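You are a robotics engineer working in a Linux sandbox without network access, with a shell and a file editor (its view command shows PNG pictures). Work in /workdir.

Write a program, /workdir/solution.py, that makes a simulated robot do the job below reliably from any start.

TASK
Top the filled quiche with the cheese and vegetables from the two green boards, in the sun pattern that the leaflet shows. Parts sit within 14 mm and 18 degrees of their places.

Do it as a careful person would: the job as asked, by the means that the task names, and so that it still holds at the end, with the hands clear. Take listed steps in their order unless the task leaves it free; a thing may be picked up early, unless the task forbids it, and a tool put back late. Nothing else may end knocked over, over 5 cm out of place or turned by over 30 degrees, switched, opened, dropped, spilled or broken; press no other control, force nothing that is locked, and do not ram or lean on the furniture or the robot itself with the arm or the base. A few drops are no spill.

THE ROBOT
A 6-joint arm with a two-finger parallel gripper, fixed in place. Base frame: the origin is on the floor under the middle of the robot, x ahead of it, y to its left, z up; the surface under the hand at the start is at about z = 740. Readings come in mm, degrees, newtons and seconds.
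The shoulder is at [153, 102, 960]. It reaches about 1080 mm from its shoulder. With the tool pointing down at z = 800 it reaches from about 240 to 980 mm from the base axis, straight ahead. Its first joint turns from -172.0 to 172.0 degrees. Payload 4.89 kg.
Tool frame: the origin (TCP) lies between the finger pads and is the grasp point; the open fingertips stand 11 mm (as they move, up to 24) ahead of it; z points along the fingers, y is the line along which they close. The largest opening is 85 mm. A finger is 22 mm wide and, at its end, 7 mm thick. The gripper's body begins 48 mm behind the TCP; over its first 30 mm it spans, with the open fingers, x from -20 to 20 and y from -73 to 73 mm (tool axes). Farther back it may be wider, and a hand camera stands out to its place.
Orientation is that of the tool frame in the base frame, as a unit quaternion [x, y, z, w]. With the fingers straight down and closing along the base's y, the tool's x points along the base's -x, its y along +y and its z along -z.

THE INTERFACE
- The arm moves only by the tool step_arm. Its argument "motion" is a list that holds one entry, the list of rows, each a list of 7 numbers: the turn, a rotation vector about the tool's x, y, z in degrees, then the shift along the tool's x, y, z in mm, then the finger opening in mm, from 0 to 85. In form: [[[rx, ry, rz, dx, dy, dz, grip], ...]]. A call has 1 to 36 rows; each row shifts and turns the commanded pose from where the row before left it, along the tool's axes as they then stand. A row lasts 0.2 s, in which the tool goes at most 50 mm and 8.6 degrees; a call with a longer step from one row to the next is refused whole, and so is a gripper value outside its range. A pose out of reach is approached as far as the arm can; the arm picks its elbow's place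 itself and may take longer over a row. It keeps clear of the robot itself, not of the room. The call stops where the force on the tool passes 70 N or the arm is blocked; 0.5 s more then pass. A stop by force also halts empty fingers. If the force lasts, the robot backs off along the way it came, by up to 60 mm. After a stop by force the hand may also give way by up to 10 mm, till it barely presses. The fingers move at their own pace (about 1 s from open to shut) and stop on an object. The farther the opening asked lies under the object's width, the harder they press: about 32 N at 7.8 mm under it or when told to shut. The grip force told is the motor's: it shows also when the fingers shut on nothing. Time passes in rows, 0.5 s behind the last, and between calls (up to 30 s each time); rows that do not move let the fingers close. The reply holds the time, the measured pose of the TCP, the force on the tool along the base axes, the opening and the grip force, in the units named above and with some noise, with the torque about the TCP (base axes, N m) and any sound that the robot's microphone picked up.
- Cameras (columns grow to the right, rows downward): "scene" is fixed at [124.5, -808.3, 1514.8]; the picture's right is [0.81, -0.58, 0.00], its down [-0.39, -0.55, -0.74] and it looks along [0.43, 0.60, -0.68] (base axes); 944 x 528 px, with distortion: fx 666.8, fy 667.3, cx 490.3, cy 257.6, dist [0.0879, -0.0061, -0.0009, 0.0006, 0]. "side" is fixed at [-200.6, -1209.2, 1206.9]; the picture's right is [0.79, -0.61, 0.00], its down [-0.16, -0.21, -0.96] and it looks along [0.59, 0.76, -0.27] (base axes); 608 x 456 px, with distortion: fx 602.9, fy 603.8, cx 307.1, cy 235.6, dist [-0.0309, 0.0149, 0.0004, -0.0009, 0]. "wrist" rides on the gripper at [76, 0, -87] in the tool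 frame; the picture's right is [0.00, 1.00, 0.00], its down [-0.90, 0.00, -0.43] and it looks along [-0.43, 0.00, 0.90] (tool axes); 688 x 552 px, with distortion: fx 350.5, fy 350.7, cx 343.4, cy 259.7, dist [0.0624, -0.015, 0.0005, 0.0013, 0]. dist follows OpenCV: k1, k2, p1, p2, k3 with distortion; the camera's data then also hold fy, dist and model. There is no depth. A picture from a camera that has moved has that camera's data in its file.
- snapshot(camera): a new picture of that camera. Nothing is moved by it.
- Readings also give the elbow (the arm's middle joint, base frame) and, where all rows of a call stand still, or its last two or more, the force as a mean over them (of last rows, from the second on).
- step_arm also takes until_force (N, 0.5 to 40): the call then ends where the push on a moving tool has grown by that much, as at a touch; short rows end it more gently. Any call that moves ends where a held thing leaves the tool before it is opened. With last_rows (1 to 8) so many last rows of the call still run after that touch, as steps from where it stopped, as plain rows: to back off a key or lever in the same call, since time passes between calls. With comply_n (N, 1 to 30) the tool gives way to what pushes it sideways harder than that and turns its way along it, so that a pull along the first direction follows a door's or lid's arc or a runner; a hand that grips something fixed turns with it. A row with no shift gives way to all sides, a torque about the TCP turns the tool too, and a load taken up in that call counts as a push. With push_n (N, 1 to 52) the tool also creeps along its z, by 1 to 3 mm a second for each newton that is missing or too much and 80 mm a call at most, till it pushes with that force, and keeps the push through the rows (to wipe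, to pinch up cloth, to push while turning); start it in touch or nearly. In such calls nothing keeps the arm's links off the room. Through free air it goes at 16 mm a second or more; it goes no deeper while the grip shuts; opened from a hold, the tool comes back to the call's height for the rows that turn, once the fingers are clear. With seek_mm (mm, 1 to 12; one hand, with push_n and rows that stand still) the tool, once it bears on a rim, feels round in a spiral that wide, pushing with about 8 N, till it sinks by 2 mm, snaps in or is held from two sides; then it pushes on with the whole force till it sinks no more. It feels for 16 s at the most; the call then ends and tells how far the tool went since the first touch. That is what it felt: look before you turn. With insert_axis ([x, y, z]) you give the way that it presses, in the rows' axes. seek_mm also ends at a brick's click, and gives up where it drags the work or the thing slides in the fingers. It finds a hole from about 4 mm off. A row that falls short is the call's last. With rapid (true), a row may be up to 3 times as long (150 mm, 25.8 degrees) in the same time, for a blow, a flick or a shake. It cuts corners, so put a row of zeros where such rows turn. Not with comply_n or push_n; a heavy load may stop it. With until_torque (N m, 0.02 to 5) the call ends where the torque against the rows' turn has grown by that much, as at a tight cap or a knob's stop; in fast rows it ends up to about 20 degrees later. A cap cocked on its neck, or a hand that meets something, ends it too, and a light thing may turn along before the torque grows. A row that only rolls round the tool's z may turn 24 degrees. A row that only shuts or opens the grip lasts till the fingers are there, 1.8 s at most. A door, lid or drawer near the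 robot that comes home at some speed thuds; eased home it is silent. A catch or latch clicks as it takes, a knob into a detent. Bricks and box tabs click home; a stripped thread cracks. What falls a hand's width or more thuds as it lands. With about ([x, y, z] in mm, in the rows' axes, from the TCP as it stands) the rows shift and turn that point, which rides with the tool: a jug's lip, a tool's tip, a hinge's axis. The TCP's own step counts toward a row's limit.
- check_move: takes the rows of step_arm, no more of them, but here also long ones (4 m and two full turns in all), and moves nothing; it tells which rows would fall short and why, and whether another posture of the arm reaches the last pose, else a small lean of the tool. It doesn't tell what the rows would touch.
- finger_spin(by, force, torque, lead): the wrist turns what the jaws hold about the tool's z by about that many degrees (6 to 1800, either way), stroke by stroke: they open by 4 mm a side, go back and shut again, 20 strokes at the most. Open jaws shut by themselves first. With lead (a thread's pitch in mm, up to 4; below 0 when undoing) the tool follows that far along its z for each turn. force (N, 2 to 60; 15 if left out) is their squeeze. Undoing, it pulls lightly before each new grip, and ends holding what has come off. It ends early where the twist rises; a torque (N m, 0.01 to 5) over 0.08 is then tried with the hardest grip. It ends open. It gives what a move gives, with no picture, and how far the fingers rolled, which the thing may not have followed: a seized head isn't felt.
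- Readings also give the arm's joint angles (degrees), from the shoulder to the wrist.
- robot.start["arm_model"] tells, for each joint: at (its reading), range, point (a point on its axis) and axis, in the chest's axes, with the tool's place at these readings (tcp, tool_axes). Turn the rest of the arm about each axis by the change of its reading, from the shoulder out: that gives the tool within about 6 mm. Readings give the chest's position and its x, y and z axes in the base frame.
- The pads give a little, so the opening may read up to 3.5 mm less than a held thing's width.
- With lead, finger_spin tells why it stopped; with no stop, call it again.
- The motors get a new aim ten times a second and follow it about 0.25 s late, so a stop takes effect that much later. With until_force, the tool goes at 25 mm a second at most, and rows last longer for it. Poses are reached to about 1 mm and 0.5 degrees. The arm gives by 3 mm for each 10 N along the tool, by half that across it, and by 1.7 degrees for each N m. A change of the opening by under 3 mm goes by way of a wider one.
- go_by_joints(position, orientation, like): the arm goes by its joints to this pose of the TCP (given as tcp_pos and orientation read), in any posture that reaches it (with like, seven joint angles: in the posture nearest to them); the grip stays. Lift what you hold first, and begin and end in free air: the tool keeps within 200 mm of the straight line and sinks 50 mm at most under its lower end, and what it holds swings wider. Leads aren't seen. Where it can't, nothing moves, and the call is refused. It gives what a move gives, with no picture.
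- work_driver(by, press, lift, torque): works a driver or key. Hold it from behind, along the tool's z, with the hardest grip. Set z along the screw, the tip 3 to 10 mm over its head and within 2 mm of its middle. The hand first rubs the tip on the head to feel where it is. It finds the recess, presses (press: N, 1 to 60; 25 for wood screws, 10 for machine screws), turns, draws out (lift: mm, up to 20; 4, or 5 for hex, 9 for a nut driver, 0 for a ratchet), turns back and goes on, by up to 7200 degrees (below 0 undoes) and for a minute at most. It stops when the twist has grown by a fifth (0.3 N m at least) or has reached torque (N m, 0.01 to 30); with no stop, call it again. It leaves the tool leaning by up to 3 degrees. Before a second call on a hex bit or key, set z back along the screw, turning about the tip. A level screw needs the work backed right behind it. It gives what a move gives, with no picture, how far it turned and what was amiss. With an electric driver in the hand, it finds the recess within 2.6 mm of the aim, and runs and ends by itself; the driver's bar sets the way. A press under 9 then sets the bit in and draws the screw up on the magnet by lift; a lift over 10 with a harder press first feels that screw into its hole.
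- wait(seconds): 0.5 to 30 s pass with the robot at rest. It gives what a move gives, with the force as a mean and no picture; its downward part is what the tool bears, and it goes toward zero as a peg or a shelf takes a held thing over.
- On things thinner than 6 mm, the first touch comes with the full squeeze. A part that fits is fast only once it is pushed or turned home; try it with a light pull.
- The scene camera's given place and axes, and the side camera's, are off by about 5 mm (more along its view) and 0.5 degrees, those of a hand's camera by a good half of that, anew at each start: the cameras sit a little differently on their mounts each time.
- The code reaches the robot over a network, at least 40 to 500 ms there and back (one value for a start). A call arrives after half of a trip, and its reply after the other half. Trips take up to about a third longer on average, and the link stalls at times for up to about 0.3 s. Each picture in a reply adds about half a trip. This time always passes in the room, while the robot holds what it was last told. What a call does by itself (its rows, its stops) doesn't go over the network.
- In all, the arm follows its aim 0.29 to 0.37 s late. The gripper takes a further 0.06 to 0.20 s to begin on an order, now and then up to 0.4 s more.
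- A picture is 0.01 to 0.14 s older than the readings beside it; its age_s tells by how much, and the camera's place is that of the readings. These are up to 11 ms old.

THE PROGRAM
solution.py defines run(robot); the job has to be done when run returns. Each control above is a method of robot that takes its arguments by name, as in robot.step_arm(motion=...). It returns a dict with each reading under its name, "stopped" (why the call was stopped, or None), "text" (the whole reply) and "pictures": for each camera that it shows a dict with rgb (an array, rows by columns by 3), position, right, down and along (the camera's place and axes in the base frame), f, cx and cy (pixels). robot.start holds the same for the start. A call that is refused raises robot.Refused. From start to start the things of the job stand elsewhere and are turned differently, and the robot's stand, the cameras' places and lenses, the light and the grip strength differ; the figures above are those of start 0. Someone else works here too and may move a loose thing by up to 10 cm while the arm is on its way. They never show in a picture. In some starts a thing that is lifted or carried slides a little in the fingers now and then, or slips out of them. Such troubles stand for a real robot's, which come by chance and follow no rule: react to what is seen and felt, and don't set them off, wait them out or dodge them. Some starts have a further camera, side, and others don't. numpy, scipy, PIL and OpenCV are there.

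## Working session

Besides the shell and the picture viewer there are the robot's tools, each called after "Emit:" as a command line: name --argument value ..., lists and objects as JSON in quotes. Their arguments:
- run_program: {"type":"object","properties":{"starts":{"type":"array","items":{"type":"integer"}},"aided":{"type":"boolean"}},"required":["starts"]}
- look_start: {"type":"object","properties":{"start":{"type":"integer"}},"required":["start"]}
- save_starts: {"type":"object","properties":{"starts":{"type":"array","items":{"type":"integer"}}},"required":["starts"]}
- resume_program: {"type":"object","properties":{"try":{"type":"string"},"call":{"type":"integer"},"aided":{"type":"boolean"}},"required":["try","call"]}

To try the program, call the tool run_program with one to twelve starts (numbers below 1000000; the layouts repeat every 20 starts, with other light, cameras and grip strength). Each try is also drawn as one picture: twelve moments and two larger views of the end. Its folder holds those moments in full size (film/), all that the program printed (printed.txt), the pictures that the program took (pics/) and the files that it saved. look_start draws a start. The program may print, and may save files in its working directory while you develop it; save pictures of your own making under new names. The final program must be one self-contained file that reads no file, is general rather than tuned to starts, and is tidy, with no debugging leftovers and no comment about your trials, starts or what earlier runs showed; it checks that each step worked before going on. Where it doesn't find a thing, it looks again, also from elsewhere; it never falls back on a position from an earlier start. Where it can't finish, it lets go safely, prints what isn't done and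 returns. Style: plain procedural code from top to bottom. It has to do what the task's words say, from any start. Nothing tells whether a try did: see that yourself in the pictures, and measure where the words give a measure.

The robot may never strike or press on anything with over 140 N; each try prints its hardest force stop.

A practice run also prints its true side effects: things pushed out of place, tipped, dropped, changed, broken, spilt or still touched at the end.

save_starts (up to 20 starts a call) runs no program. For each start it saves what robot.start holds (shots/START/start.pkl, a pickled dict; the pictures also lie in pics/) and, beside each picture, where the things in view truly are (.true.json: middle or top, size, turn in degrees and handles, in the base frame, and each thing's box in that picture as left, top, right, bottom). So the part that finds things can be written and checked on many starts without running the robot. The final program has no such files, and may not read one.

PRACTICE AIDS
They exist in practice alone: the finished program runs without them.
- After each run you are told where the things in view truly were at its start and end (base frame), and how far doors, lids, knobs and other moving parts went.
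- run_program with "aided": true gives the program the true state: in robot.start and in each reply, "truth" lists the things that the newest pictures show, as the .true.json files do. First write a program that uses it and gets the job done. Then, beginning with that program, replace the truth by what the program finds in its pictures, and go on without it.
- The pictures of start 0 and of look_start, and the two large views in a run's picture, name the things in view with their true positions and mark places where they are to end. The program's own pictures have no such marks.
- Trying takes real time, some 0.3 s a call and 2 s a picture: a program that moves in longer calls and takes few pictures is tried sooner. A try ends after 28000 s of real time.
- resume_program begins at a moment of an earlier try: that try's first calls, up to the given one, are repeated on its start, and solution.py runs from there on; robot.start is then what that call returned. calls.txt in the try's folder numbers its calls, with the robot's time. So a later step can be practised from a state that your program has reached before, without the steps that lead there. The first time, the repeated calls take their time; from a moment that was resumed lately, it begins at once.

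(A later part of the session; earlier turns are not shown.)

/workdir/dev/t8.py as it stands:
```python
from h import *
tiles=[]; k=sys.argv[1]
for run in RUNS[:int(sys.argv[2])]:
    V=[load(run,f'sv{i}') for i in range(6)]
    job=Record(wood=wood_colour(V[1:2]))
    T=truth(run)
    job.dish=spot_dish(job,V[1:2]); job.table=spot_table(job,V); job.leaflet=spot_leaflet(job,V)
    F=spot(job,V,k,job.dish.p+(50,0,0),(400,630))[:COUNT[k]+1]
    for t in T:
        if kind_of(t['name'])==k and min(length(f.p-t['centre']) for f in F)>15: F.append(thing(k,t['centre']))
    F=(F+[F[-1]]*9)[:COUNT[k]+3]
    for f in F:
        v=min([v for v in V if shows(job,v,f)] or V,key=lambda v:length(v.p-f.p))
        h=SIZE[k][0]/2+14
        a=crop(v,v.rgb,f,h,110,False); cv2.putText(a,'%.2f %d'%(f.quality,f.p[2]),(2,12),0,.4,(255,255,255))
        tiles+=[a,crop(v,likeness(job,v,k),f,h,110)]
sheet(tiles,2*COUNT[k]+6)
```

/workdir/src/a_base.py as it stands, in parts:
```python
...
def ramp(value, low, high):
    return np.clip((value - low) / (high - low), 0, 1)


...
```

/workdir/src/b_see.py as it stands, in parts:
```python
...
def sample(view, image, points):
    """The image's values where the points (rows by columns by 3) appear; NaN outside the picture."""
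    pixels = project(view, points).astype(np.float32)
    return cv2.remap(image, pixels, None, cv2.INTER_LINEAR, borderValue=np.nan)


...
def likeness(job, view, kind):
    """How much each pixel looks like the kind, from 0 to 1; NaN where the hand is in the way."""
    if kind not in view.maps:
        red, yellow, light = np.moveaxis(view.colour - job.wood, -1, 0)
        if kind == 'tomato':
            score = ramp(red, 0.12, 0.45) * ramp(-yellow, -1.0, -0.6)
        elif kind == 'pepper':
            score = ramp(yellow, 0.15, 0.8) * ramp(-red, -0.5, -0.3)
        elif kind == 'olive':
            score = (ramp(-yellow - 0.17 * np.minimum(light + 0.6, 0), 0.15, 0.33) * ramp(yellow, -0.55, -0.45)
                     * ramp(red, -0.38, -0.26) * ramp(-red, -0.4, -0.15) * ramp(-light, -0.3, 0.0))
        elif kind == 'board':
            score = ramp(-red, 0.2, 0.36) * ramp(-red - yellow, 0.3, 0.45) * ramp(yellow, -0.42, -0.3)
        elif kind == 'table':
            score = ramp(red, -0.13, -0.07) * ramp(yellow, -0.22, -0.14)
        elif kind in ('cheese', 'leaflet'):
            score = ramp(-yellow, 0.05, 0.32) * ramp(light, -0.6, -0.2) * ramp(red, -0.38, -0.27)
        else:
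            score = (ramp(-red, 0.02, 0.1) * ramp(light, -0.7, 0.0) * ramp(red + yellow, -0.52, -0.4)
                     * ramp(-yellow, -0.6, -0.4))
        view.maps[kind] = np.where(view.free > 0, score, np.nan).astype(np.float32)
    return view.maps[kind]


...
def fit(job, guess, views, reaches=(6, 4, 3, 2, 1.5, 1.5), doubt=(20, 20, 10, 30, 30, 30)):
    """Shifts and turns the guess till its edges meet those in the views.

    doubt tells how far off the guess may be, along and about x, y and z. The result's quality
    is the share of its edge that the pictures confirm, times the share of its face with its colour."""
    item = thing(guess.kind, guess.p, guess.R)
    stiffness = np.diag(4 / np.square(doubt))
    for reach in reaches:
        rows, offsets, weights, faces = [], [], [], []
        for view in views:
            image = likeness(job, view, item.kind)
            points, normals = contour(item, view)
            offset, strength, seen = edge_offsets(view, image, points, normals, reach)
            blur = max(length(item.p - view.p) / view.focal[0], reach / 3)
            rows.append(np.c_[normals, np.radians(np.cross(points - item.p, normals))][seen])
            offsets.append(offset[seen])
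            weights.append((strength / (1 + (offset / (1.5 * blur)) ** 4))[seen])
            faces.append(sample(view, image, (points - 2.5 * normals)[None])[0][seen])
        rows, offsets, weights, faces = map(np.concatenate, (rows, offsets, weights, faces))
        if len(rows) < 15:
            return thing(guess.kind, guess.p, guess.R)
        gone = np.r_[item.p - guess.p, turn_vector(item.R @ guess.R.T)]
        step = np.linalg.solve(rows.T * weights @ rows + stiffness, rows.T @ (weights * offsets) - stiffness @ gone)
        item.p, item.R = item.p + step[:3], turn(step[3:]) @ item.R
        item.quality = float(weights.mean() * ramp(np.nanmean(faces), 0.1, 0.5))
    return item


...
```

View /workdir/v/m.png

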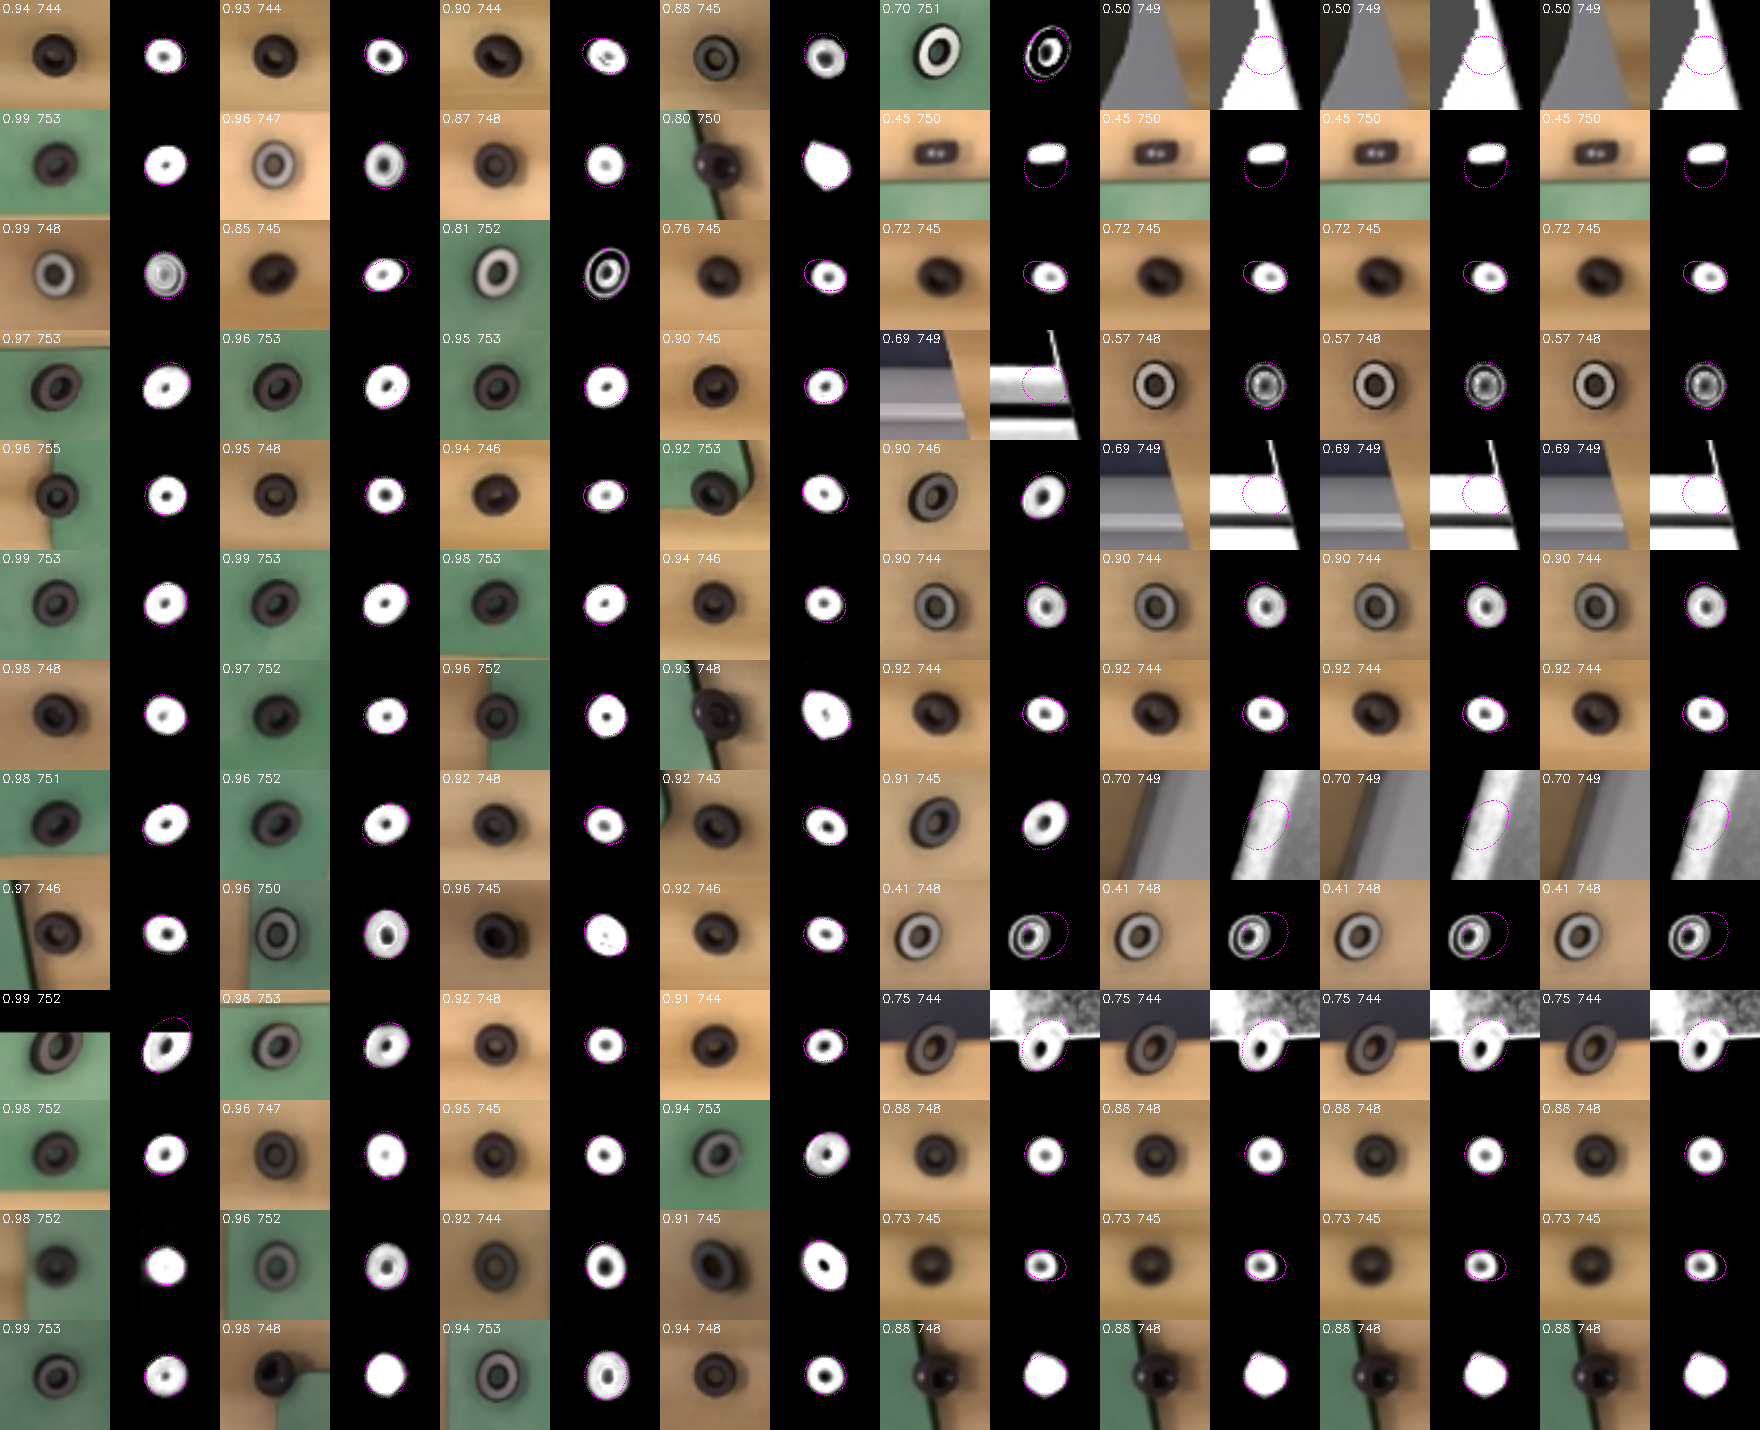

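```bash
cd /workdir; python - <<'E'
s=open('src/b_see.py').read()
s=s.replace("        view.maps[kind] = np.where(","        if kind in ('tomato', 'pepper', 'olive'):    # fill in seeds and highlights\n            score = cv2.morphologyEx(score, cv2.MORPH_CLOSE, cv2.getStructuringElement(cv2.MORPH_ELLIPSE, (9, 9)))\n        view.maps[kind] = np.where(")
s=s.replace("            faces.append(sample(view, image, (points - 2.5 * normals)[None])[0][seen])","            across = sample(view, image, points + np.multiply.outer((-2.5, 1, 2, 3), normals))\n            faces.append(np.nan_to_num(across[0] - across[1:].min(0))[seen])")
s=s.replace("ramp(np.nanmean(faces), 0.1, 0.5))","ramp(faces.mean(), 0.05, 0.55))")
open('src/b_see.py','w').write(s)
E
python dev/t7.py 27 | cut -c1-150; python dev/t8.py pepper 13;  python dev/t5.py pepper,olive,cheese,tomato,aubergine,courgette | sed 's/margin //g' | tail -34 | cut -c1-150 | grep -v 'tilt [1-4][0-9] '; python dev/t8.py pepper 13
```

```text
_start1 dish [-2.2  1.5] [-1.5  1.2] 0.78 -90.0 boards [(0.78, 0), (0.59, 7)] table [168.  31.] [599. 398.] 90.0 leaf (0.86, 16)
     aub 0.98 0.61 che 0.97 cou 0.98 0.68 pep 0.81 tom 0.94 oli 0.88 0.42 | err [3.3 5.1 6.4] 6.1
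start18 dish [-0.3 -1. ] [ 1.4 -0.6] 0.74 -90.0 boards [(0.86, 180), (0.79, 0)] table [169.  30.] [600. 399.] 90.0 leaf (0.91, -7)
     aub 0.99 che 0.64 cou 0.97 0.55 pep 0.86 tom 0.92 oli 0.40 | err [4.3 5.1 5.8] 5.5
_start9 dish [-0.8 -0.2] [ 0.8 -0.5] 0.67 -90.0 boards [(0.75, 0), (0.69, 0)] table [169.  33.] [601. 399.] 90.0 leaf (0.85, 6)
     aub 0.96 che 0.58 cou 0.89 pep 0.88 tom 0.92 oli 0.71 | err [3.9 4.4 4.8] 4.9
start20 dish [-0.4  0.4] [0.5 1. ] 0.77 -86.0 boards [(0.74, 180), (0.64, 180)] table [159.  43.] [601. 401.] 90.0 leaf (0.77, -4)
     aub 0.97 che 0.62 cou 0.95 0.42 pep 0.87 tom 0.96 oli 0.89 | err [3.6 3.8 4.5] 5.0
start22 dish [-0.  -1.7] [ 0.8 -1.5] 0.79 -95.0 boards [(0.81, 1), (0.66, 180)] table [159.  41.] [601. 401.] 90.0 leaf (0.81, -10)
     aub 0.98 che 0.77 cou 0.90 pep 0.83 tom 0.96 oli 0.79 0.38 | err [4.8 4.8 5.2] 4.8
start23 dish [ 0.  -0.8] [ 1.3 -0.5] 0.75 -90.0 boards [(0.82, 178), (0.78, 0)] table [170.  31.] [601. 400.] 90.0 leaf (0.9, 4)
     aub 0.96 0.52 che 0.90 cou 0.86 pep 0.87 tom 0.95 oli 0.89 | err [3.2 3.4 3.9] 4.9
start24 dish [-2.6 -0.2] [-1.3  0.2] 0.76 -90.0 boards [(0.78, 180), (0.53, 177)] table [168.  31.] [599. 398.] 90.0 leaf (0.82, 10)
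     aub 0.99 0.56 che 0.77 cou 0.98 pep 0.91 tom 0.92 oli 0.89 | err [2.8 5.2 5.4] 4.7
start25 dish [-2.3  0.9] [-0.9  1. ] 0.7 -87.0 boards [(0.79, 0), (0.67, 1)] table [145.  24.] [600. 397.] 90.0 leaf (0.85, -1)
     aub 0.97 0.60 che 0.96 0.36 cou 0.93 0.67 pep 0.90 tom 0.92 oli 0.91 0.40 | err [5.2 5.4 5.9] 5.0
start26 dish [-0.3  3. ] [0.9 3.4] 0.73 -90.0 boards [(0.74, 180), (0.8, 179)] table [172.  32.] [600. 402.] 90.0 leaf (0.66, 12)
     aub 1.00 0.54 che 0.90 cou 0.96 pep 0.94 tom 0.90 oli 0.93 | err [4.4 6.5 6.7] 4.9
start27 dish [-1.1 -0.6] [0.6 0.1] 0.73 -92.0 boards [(0.84, 0), (0.79, 3)] table [152.  26.] [600. 400.] 90.0 leaf (0.76, 4)
     aub 0.95 che 0.69 cou 0.75 pep 0.90 tom 0.99 oli 0.88 | err [4.7 5.9 6. ] 5.2
start28 dish [-1.6 -0.6] [-0.2 -0.3] 0.73 -89.0 boards [(0.8, 180), (0.75, 179)] table [136.  36.] [600. 398.] 90.0 leaf (0.89, 4)
     aub 0.97 che 0.81 cou 0.97 0.43 pep 0.63 tom 0.91 oli 0.89 | err [4.1 4.4 4.9] 5.6
start30 dish [-2.2  0.1] [-0.4  0.5] 0.66 -90.0 boards [(0.76, 180), (0.61, 179)] table [168.  32.] [600. 398.] 90.0 leaf (0.89, 2)
     aub 0.96 che 0.64 cou 0.96 pep FEW tom 0.88 oli 0.70 | err [ 4.4  6.5 99. ] 5.2
start31 dish [-0.4 -0.5] [ 0.9 -0.1] 0.74 -90.0 boards [(0.83, 180), (0.81, 0)] table [170.  31.] [601. 400.] 90.0 leaf (0.87, -5)
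     aub 0.99 0.54 che 0.81 cou 0.97 0.46 pep 0.85 tom 0.94 oli 0.87 | err [2.  4.3 5.2] 5.2
0.14 0.11 0.07 0.17 1 _start1 13 pepper 3 [ 0.2  0.6 -0.4] tilt 83 90.0 dyaw 0 q 0.91 [0.91 0.94 1.  ]
5 start18 12 olive 3 [ 0.2 -0.5  0.4] tilt 90 90.0 dyaw 0 q 0.56 [0.56 0.65 1.  ]
0.07 6 start18 13 pepper 3 [ 0.9 -0.3 -1.2] tilt 178 180.0 dyaw 0 q 0.88 [0.88 0.88 1.  ]
0.08 9 _start9 15 pepper 3 [ 0.4 -0.7 -0.4] tilt 178 180.0 dyaw 1 q 0.72 [0.72 0.74 1.  ]
aubergine 13 [-0.18  0.14 -0.63  0.    0.    0.85] [0.5 0.7 1.1 0.  0.  0.9] minq 0.75
cheese 13 [-0.18  0.41  0.24  0.    0.    0.75] [0.6 0.9 0.5 0.2 0.  0.8] minq 0.66
courgette 13 [-0.01  0.17 -0.18  0.    0.    0.92] [0.7 0.9 1.1 0.  0.  1. ] minq 0.76
pepper 52 [0.14 0.35 0.45 0.   0.03 0.83] [0.7 0.9 1.2 2.  0.8 0.9] minq 0.71
tomato 52 [-0.41  0.12  0.83  0.    0.    0.88] [0.9 0.7 1.5 0.3 0.  0.9] minq 0.7
olive 52 [-0.11  0.07  0.92  0.    0.    0.92] [0.6 0.9 1.5 0.  0.  1. ] minq 0.56
80.04554605484009
```

View /workdir/v/m.png

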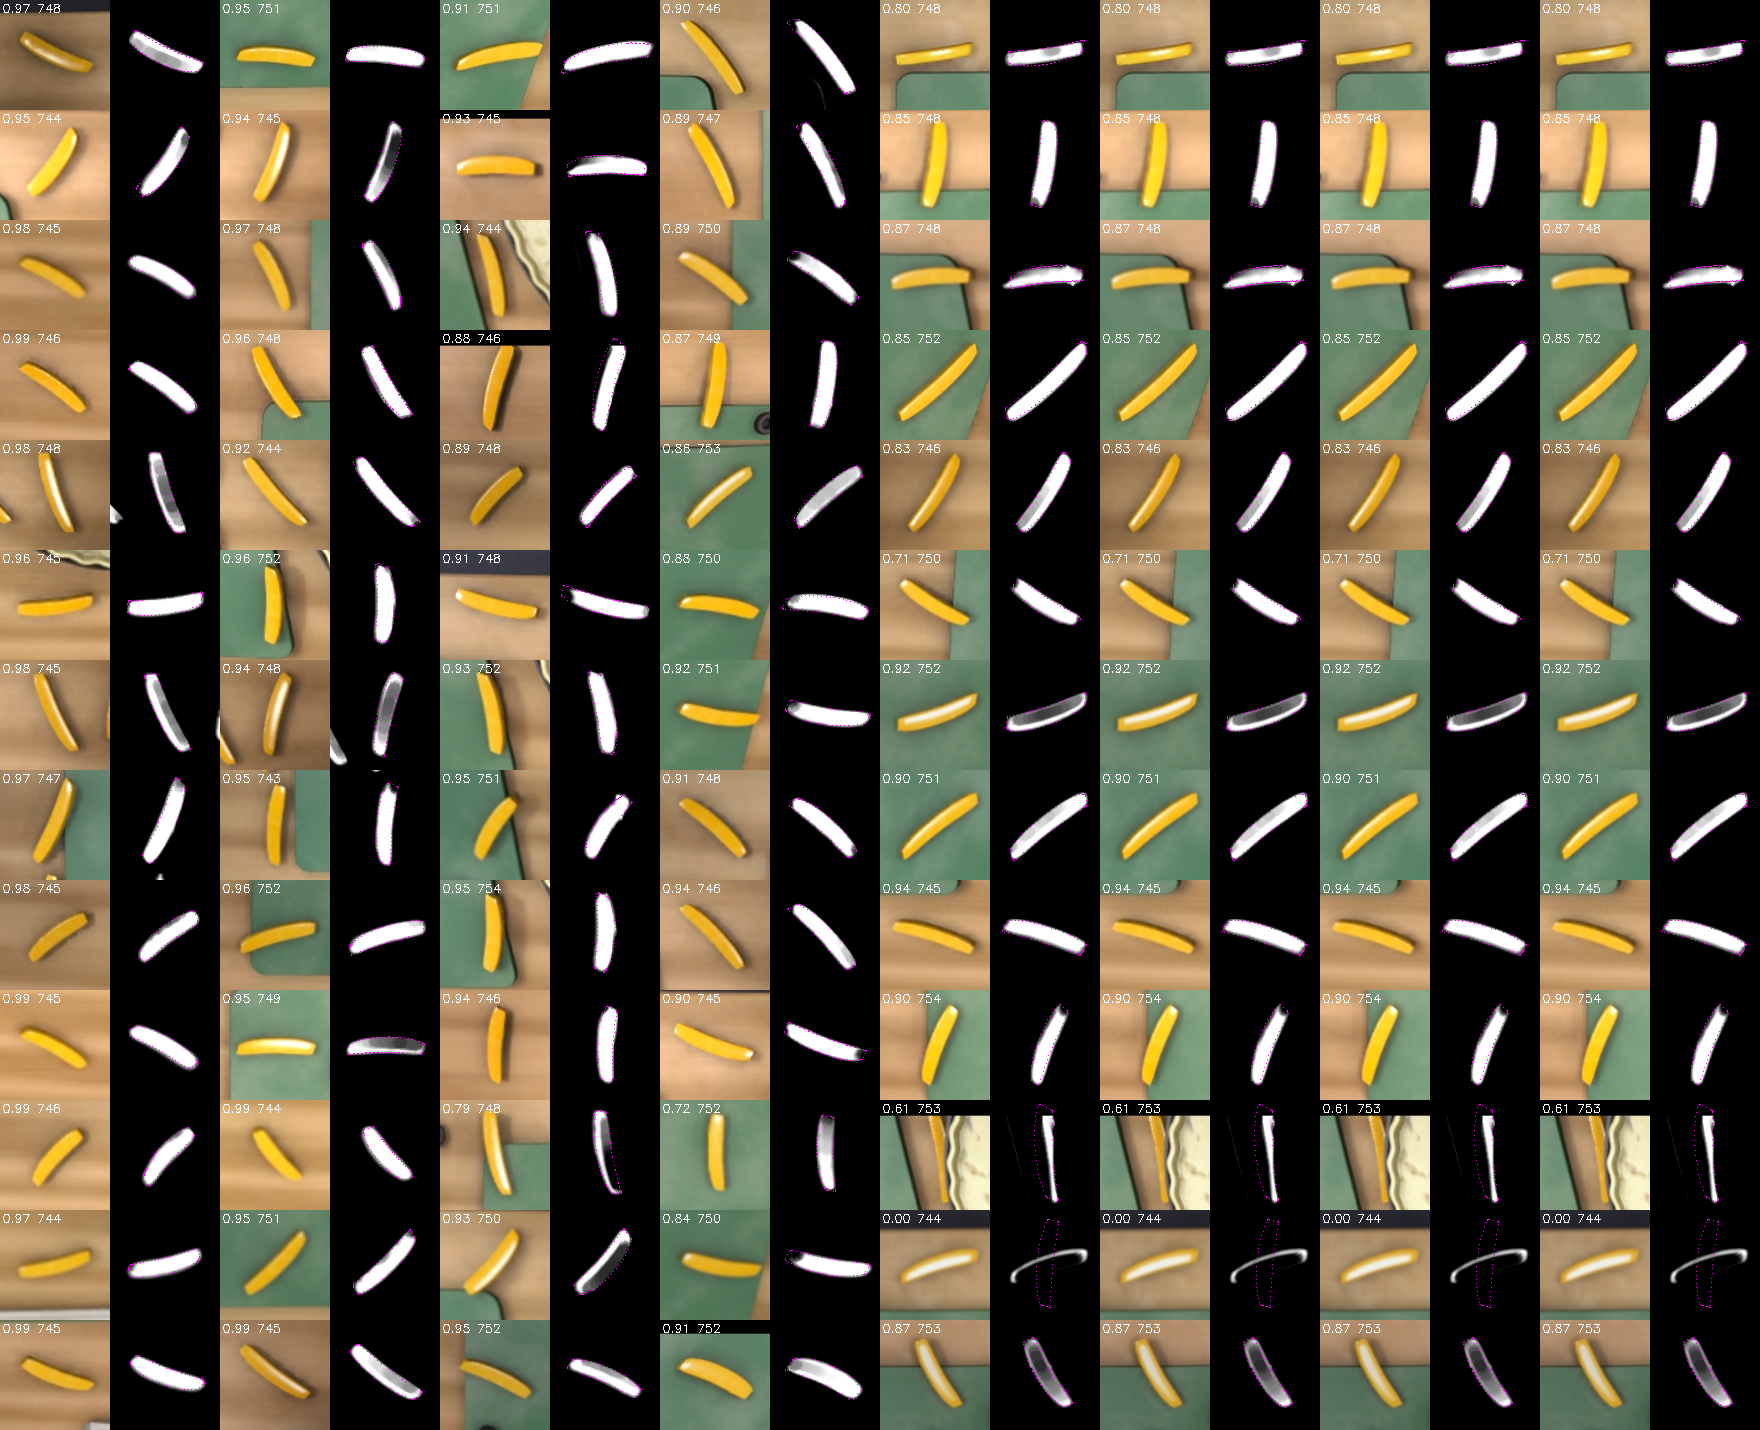

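```bash
cd /workdir; python - <<'E'
s=open('src/b_see.py').read()
s=s.replace("    # fill in seeds and highlights\n","""    # fill in highlights and seeds
            usual = cv2.medianBlur(np.uint8(40 * view.colour[..., 2]), 41) / np.float32(40)
            shine = ramp(view.colour[..., 2] - usual, 0.1, 0.3) * cv2.dilate(ramp(score, 0.3, 0.7), np.ones((11, 11)))
            score = np.maximum(score, shine * ramp(-yellow, -0.6, -0.3))
""")
open('src/b_see.py','w').write(s)
E
python dev/t5.py pepper,olive,tomato | sed 's/margin //g' | cut -c1-150 ;python dev/t7.py t1 24 | grep -v dish
```

```text
0 _start1 1 tomato 3 [0.2 0.7 0.6] tilt 12 12.0 dyaw 0 q 0.83 [0.61 0.83 1.  ]
0.11 0.13 0.08 0.17 1 _start1 13 pepper 3 [ 0.3  0.6 -0.4] tilt 83 90.0 dyaw 0 q 0.91 [0.91 0.94 1.  ]
0.14 2 start18 7 olive 3 [-0. -1. -1.] tilt 45 44.0 dyaw 0 q 0.69 [0.58 0.69 1.  ]
0.18 3 start18 9 pepper 3 [-0.1  0.3 -0.8] tilt 11 12.0 dyaw 1 q 0.89 [0.57 0.89 0.  ]
4 start18 12 olive 3 [ 0.4 -0.2  0.7] tilt 90 90.0 dyaw 0 q 0.56 [0.56 0.63 1.  ]
0.07 5 start18 13 pepper 3 [ 0.9 -0.3 -1.3] tilt 178 180.0 dyaw 0 q 0.89 [0.89 0.89 1.  ]
0.07 6 _start9 0 tomato 3 [ 0.8  0.5 -0.2] tilt 11 9.0 dyaw 0 q 0.7 [0.58 0.7  0.  ]
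0.10 0.16 0.12 7 _start9 14 pepper 3 [ 0.5 -0.4  0.3] tilt 12 17.0 dyaw 1 q 0.81 [0.58 0.81 1.  ]
0.13 8 _start9 15 pepper 3 [ 0.4 -0.7 -0.5] tilt 178 180.0 dyaw 1 q 0.77 [0.77 0.78 1.  ]
9 start20 1 tomato 3 [-0.6  0.2  1.2] tilt 21 19.0 dyaw 0 q 0.84 [0.49 0.84 0.  ]
0.19 0.12 10 start20 10 pepper 3 [-0.2  0.8  0.9] tilt 12 14.0 dyaw 1 q 0.84 [0.55 0.84 0.  ]
0.15 11 start20 13 pepper 3 [0.6 0.6 0.6] tilt 13 14.0 dyaw 0 q 0.8 [0.54 0.8  1.  ]
0.07 0.20 0.15 0.18 0.04 0.17 0.14 12 start23 8 pepper 3 [ 0.1 -0.5  0.6] tilt 0 9.0 dyaw -1 q 0.87 [0.77 0.87 1.  ]
0.11 0.15 13 start23 13 pepper 3 [ 0.2 -0.  -0.1] tilt 11 11.0 dyaw 0 q 0.83 [0.64 0.83 0.  ]
0.18 0.14 0.12 0.18 14 start25 1 tomato 3 [-1.5 -0.8 -0.2] tilt 12 13.0 dyaw 0 q 0.81 [0.56 0.81 0.  ]
0.09 0.09 15 start25 12 pepper 3 [-0.4 -0.3 -1.1] tilt 25 15.0 dyaw 0 q 0.74 [0.43 0.74 0.  ]
0.07 0.10 0.12 0.09 0.05 16 start26 13 olive 3 [ 0.3 -1.4 -1.7] tilt 0 67.0 dyaw 0 q 0.48 [0.23 0.48 0.  ]
0.08 17 start27 1 tomato 3 [-0.9  0.  -0.1] tilt 12 10.0 dyaw 0 q 0.83 [0.65 0.83 0.  ]
0.19 0.12 0.12 0.07 18 start28 0 tomato 3 [-0.7  0.1  0.4] tilt 10 10.0 dyaw 0 q 0.76 [0.61 0.76 0.  ]
0.12 0.06 0.03 0.10 19 start30 0 tomato 3 [-0.5  1.   0.3] tilt 13 11.0 dyaw 0 q 0.78 [0.52 0.78 0.  ]
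0.07 0.15 20 start30 8 pepper 3 [ 0.2  0.3 -0.1] tilt 10 12.0 dyaw -1 q 0.9 [0.59 0.9  0.  ]
0.13 0.06 0.16 21 start31 8 olive 3 [-0.3  0.   0.9] tilt 48 43.0 dyaw 0 q 0.74 [0.64 0.74 1.  ]
0.19 0.18 0.10 22 start31 14 olive 3 [0.  0.5 1. ] tilt 44 41.0 dyaw 0 q 0.81 [0.61 0.81 0.  ]
pepper 52 [ 0.15  0.35  0.4   0.   -0.02  0.84] [0.7 0.8 1.3 2.  0.8 0.9] minq 0.73
tomato 52 [-0.39  0.1   0.84  0.    0.    0.88] [0.9 0.7 1.5 0.2 0.  0.9] minq 0.7
olive 52 [-0.08  0.05  0.84  0.    0.    0.91] [0.7 0.9 1.5 0.  0.  1. ] minq 0.48
75.24628615379333
     aub 0.98 0.61 che 0.97 cou 0.98 0.68 pep 0.79 tom 0.94 oli 0.85 0.53 | err [3.1 4.7 6.4] 6.6
     aub 0.99 che 0.64 cou 0.97 0.55 pep 0.86 tom 0.93 oli 0.83 0.56 | err [ 4.3  5.2 73.4] 6.5
     aub 0.96 che 0.58 cou 0.89 pep 0.91 tom 0.92 oli 0.74 0.73 | err [ 4.4  4.8 84. ] 6.2
     aub 0.97 che 0.62 cou 0.95 0.42 pep 0.89 tom 0.95 oli 0.89 0.53 | err [3.5 3.8 4.1] 6.6
     aub 0.98 che 0.77 cou 0.90 pep 0.93 tom 0.96 oli 0.92 0.72 | err [4.7 4.9 5.2] 6.4
     aub 0.96 0.52 che 0.90 cou 0.86 pep 0.93 tom 0.96 oli 0.88 | err [3.2 3.2 3.9] 6.3
     aub 0.99 0.56 che 0.77 cou 0.98 pep 0.93 tom 0.92 oli 0.89 0.67 | err [2.8 5.3 5.4] 6.5
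     aub 0.97 0.60 che 0.96 0.36 cou 0.93 0.67 pep 0.96 tom 0.96 oli 0.89 0.48 | err [5.4 5.4 5.4] 7.1
     aub 1.00 0.54 che 0.90 cou 0.96 pep 0.92 tom 0.98 oli 0.93 0.73 | err [4.5 6.3 6.6] 6.6
     aub 0.95 che 0.69 cou 0.75 pep 0.90 tom 0.98 oli 0.80 | err [4.7 5.5 6. ] 6.8
     aub 0.97 che 0.81 cou 0.97 0.43 pep 0.60 tom 0.91 oli 0.89 | err [4.1 4.4 4.9] 7.1
     aub 0.96 che 0.64 cou 0.96 pep 0.71 tom 0.93 oli 0.73 0.50 | err [5.  5.2 6.5] 6.3
     aub 0.99 0.54 che 0.81 cou 0.97 0.46 pep 0.92 tom 0.96 oli 0.87 0.46 | err [2.1 4.3 5.2] 6.0
```

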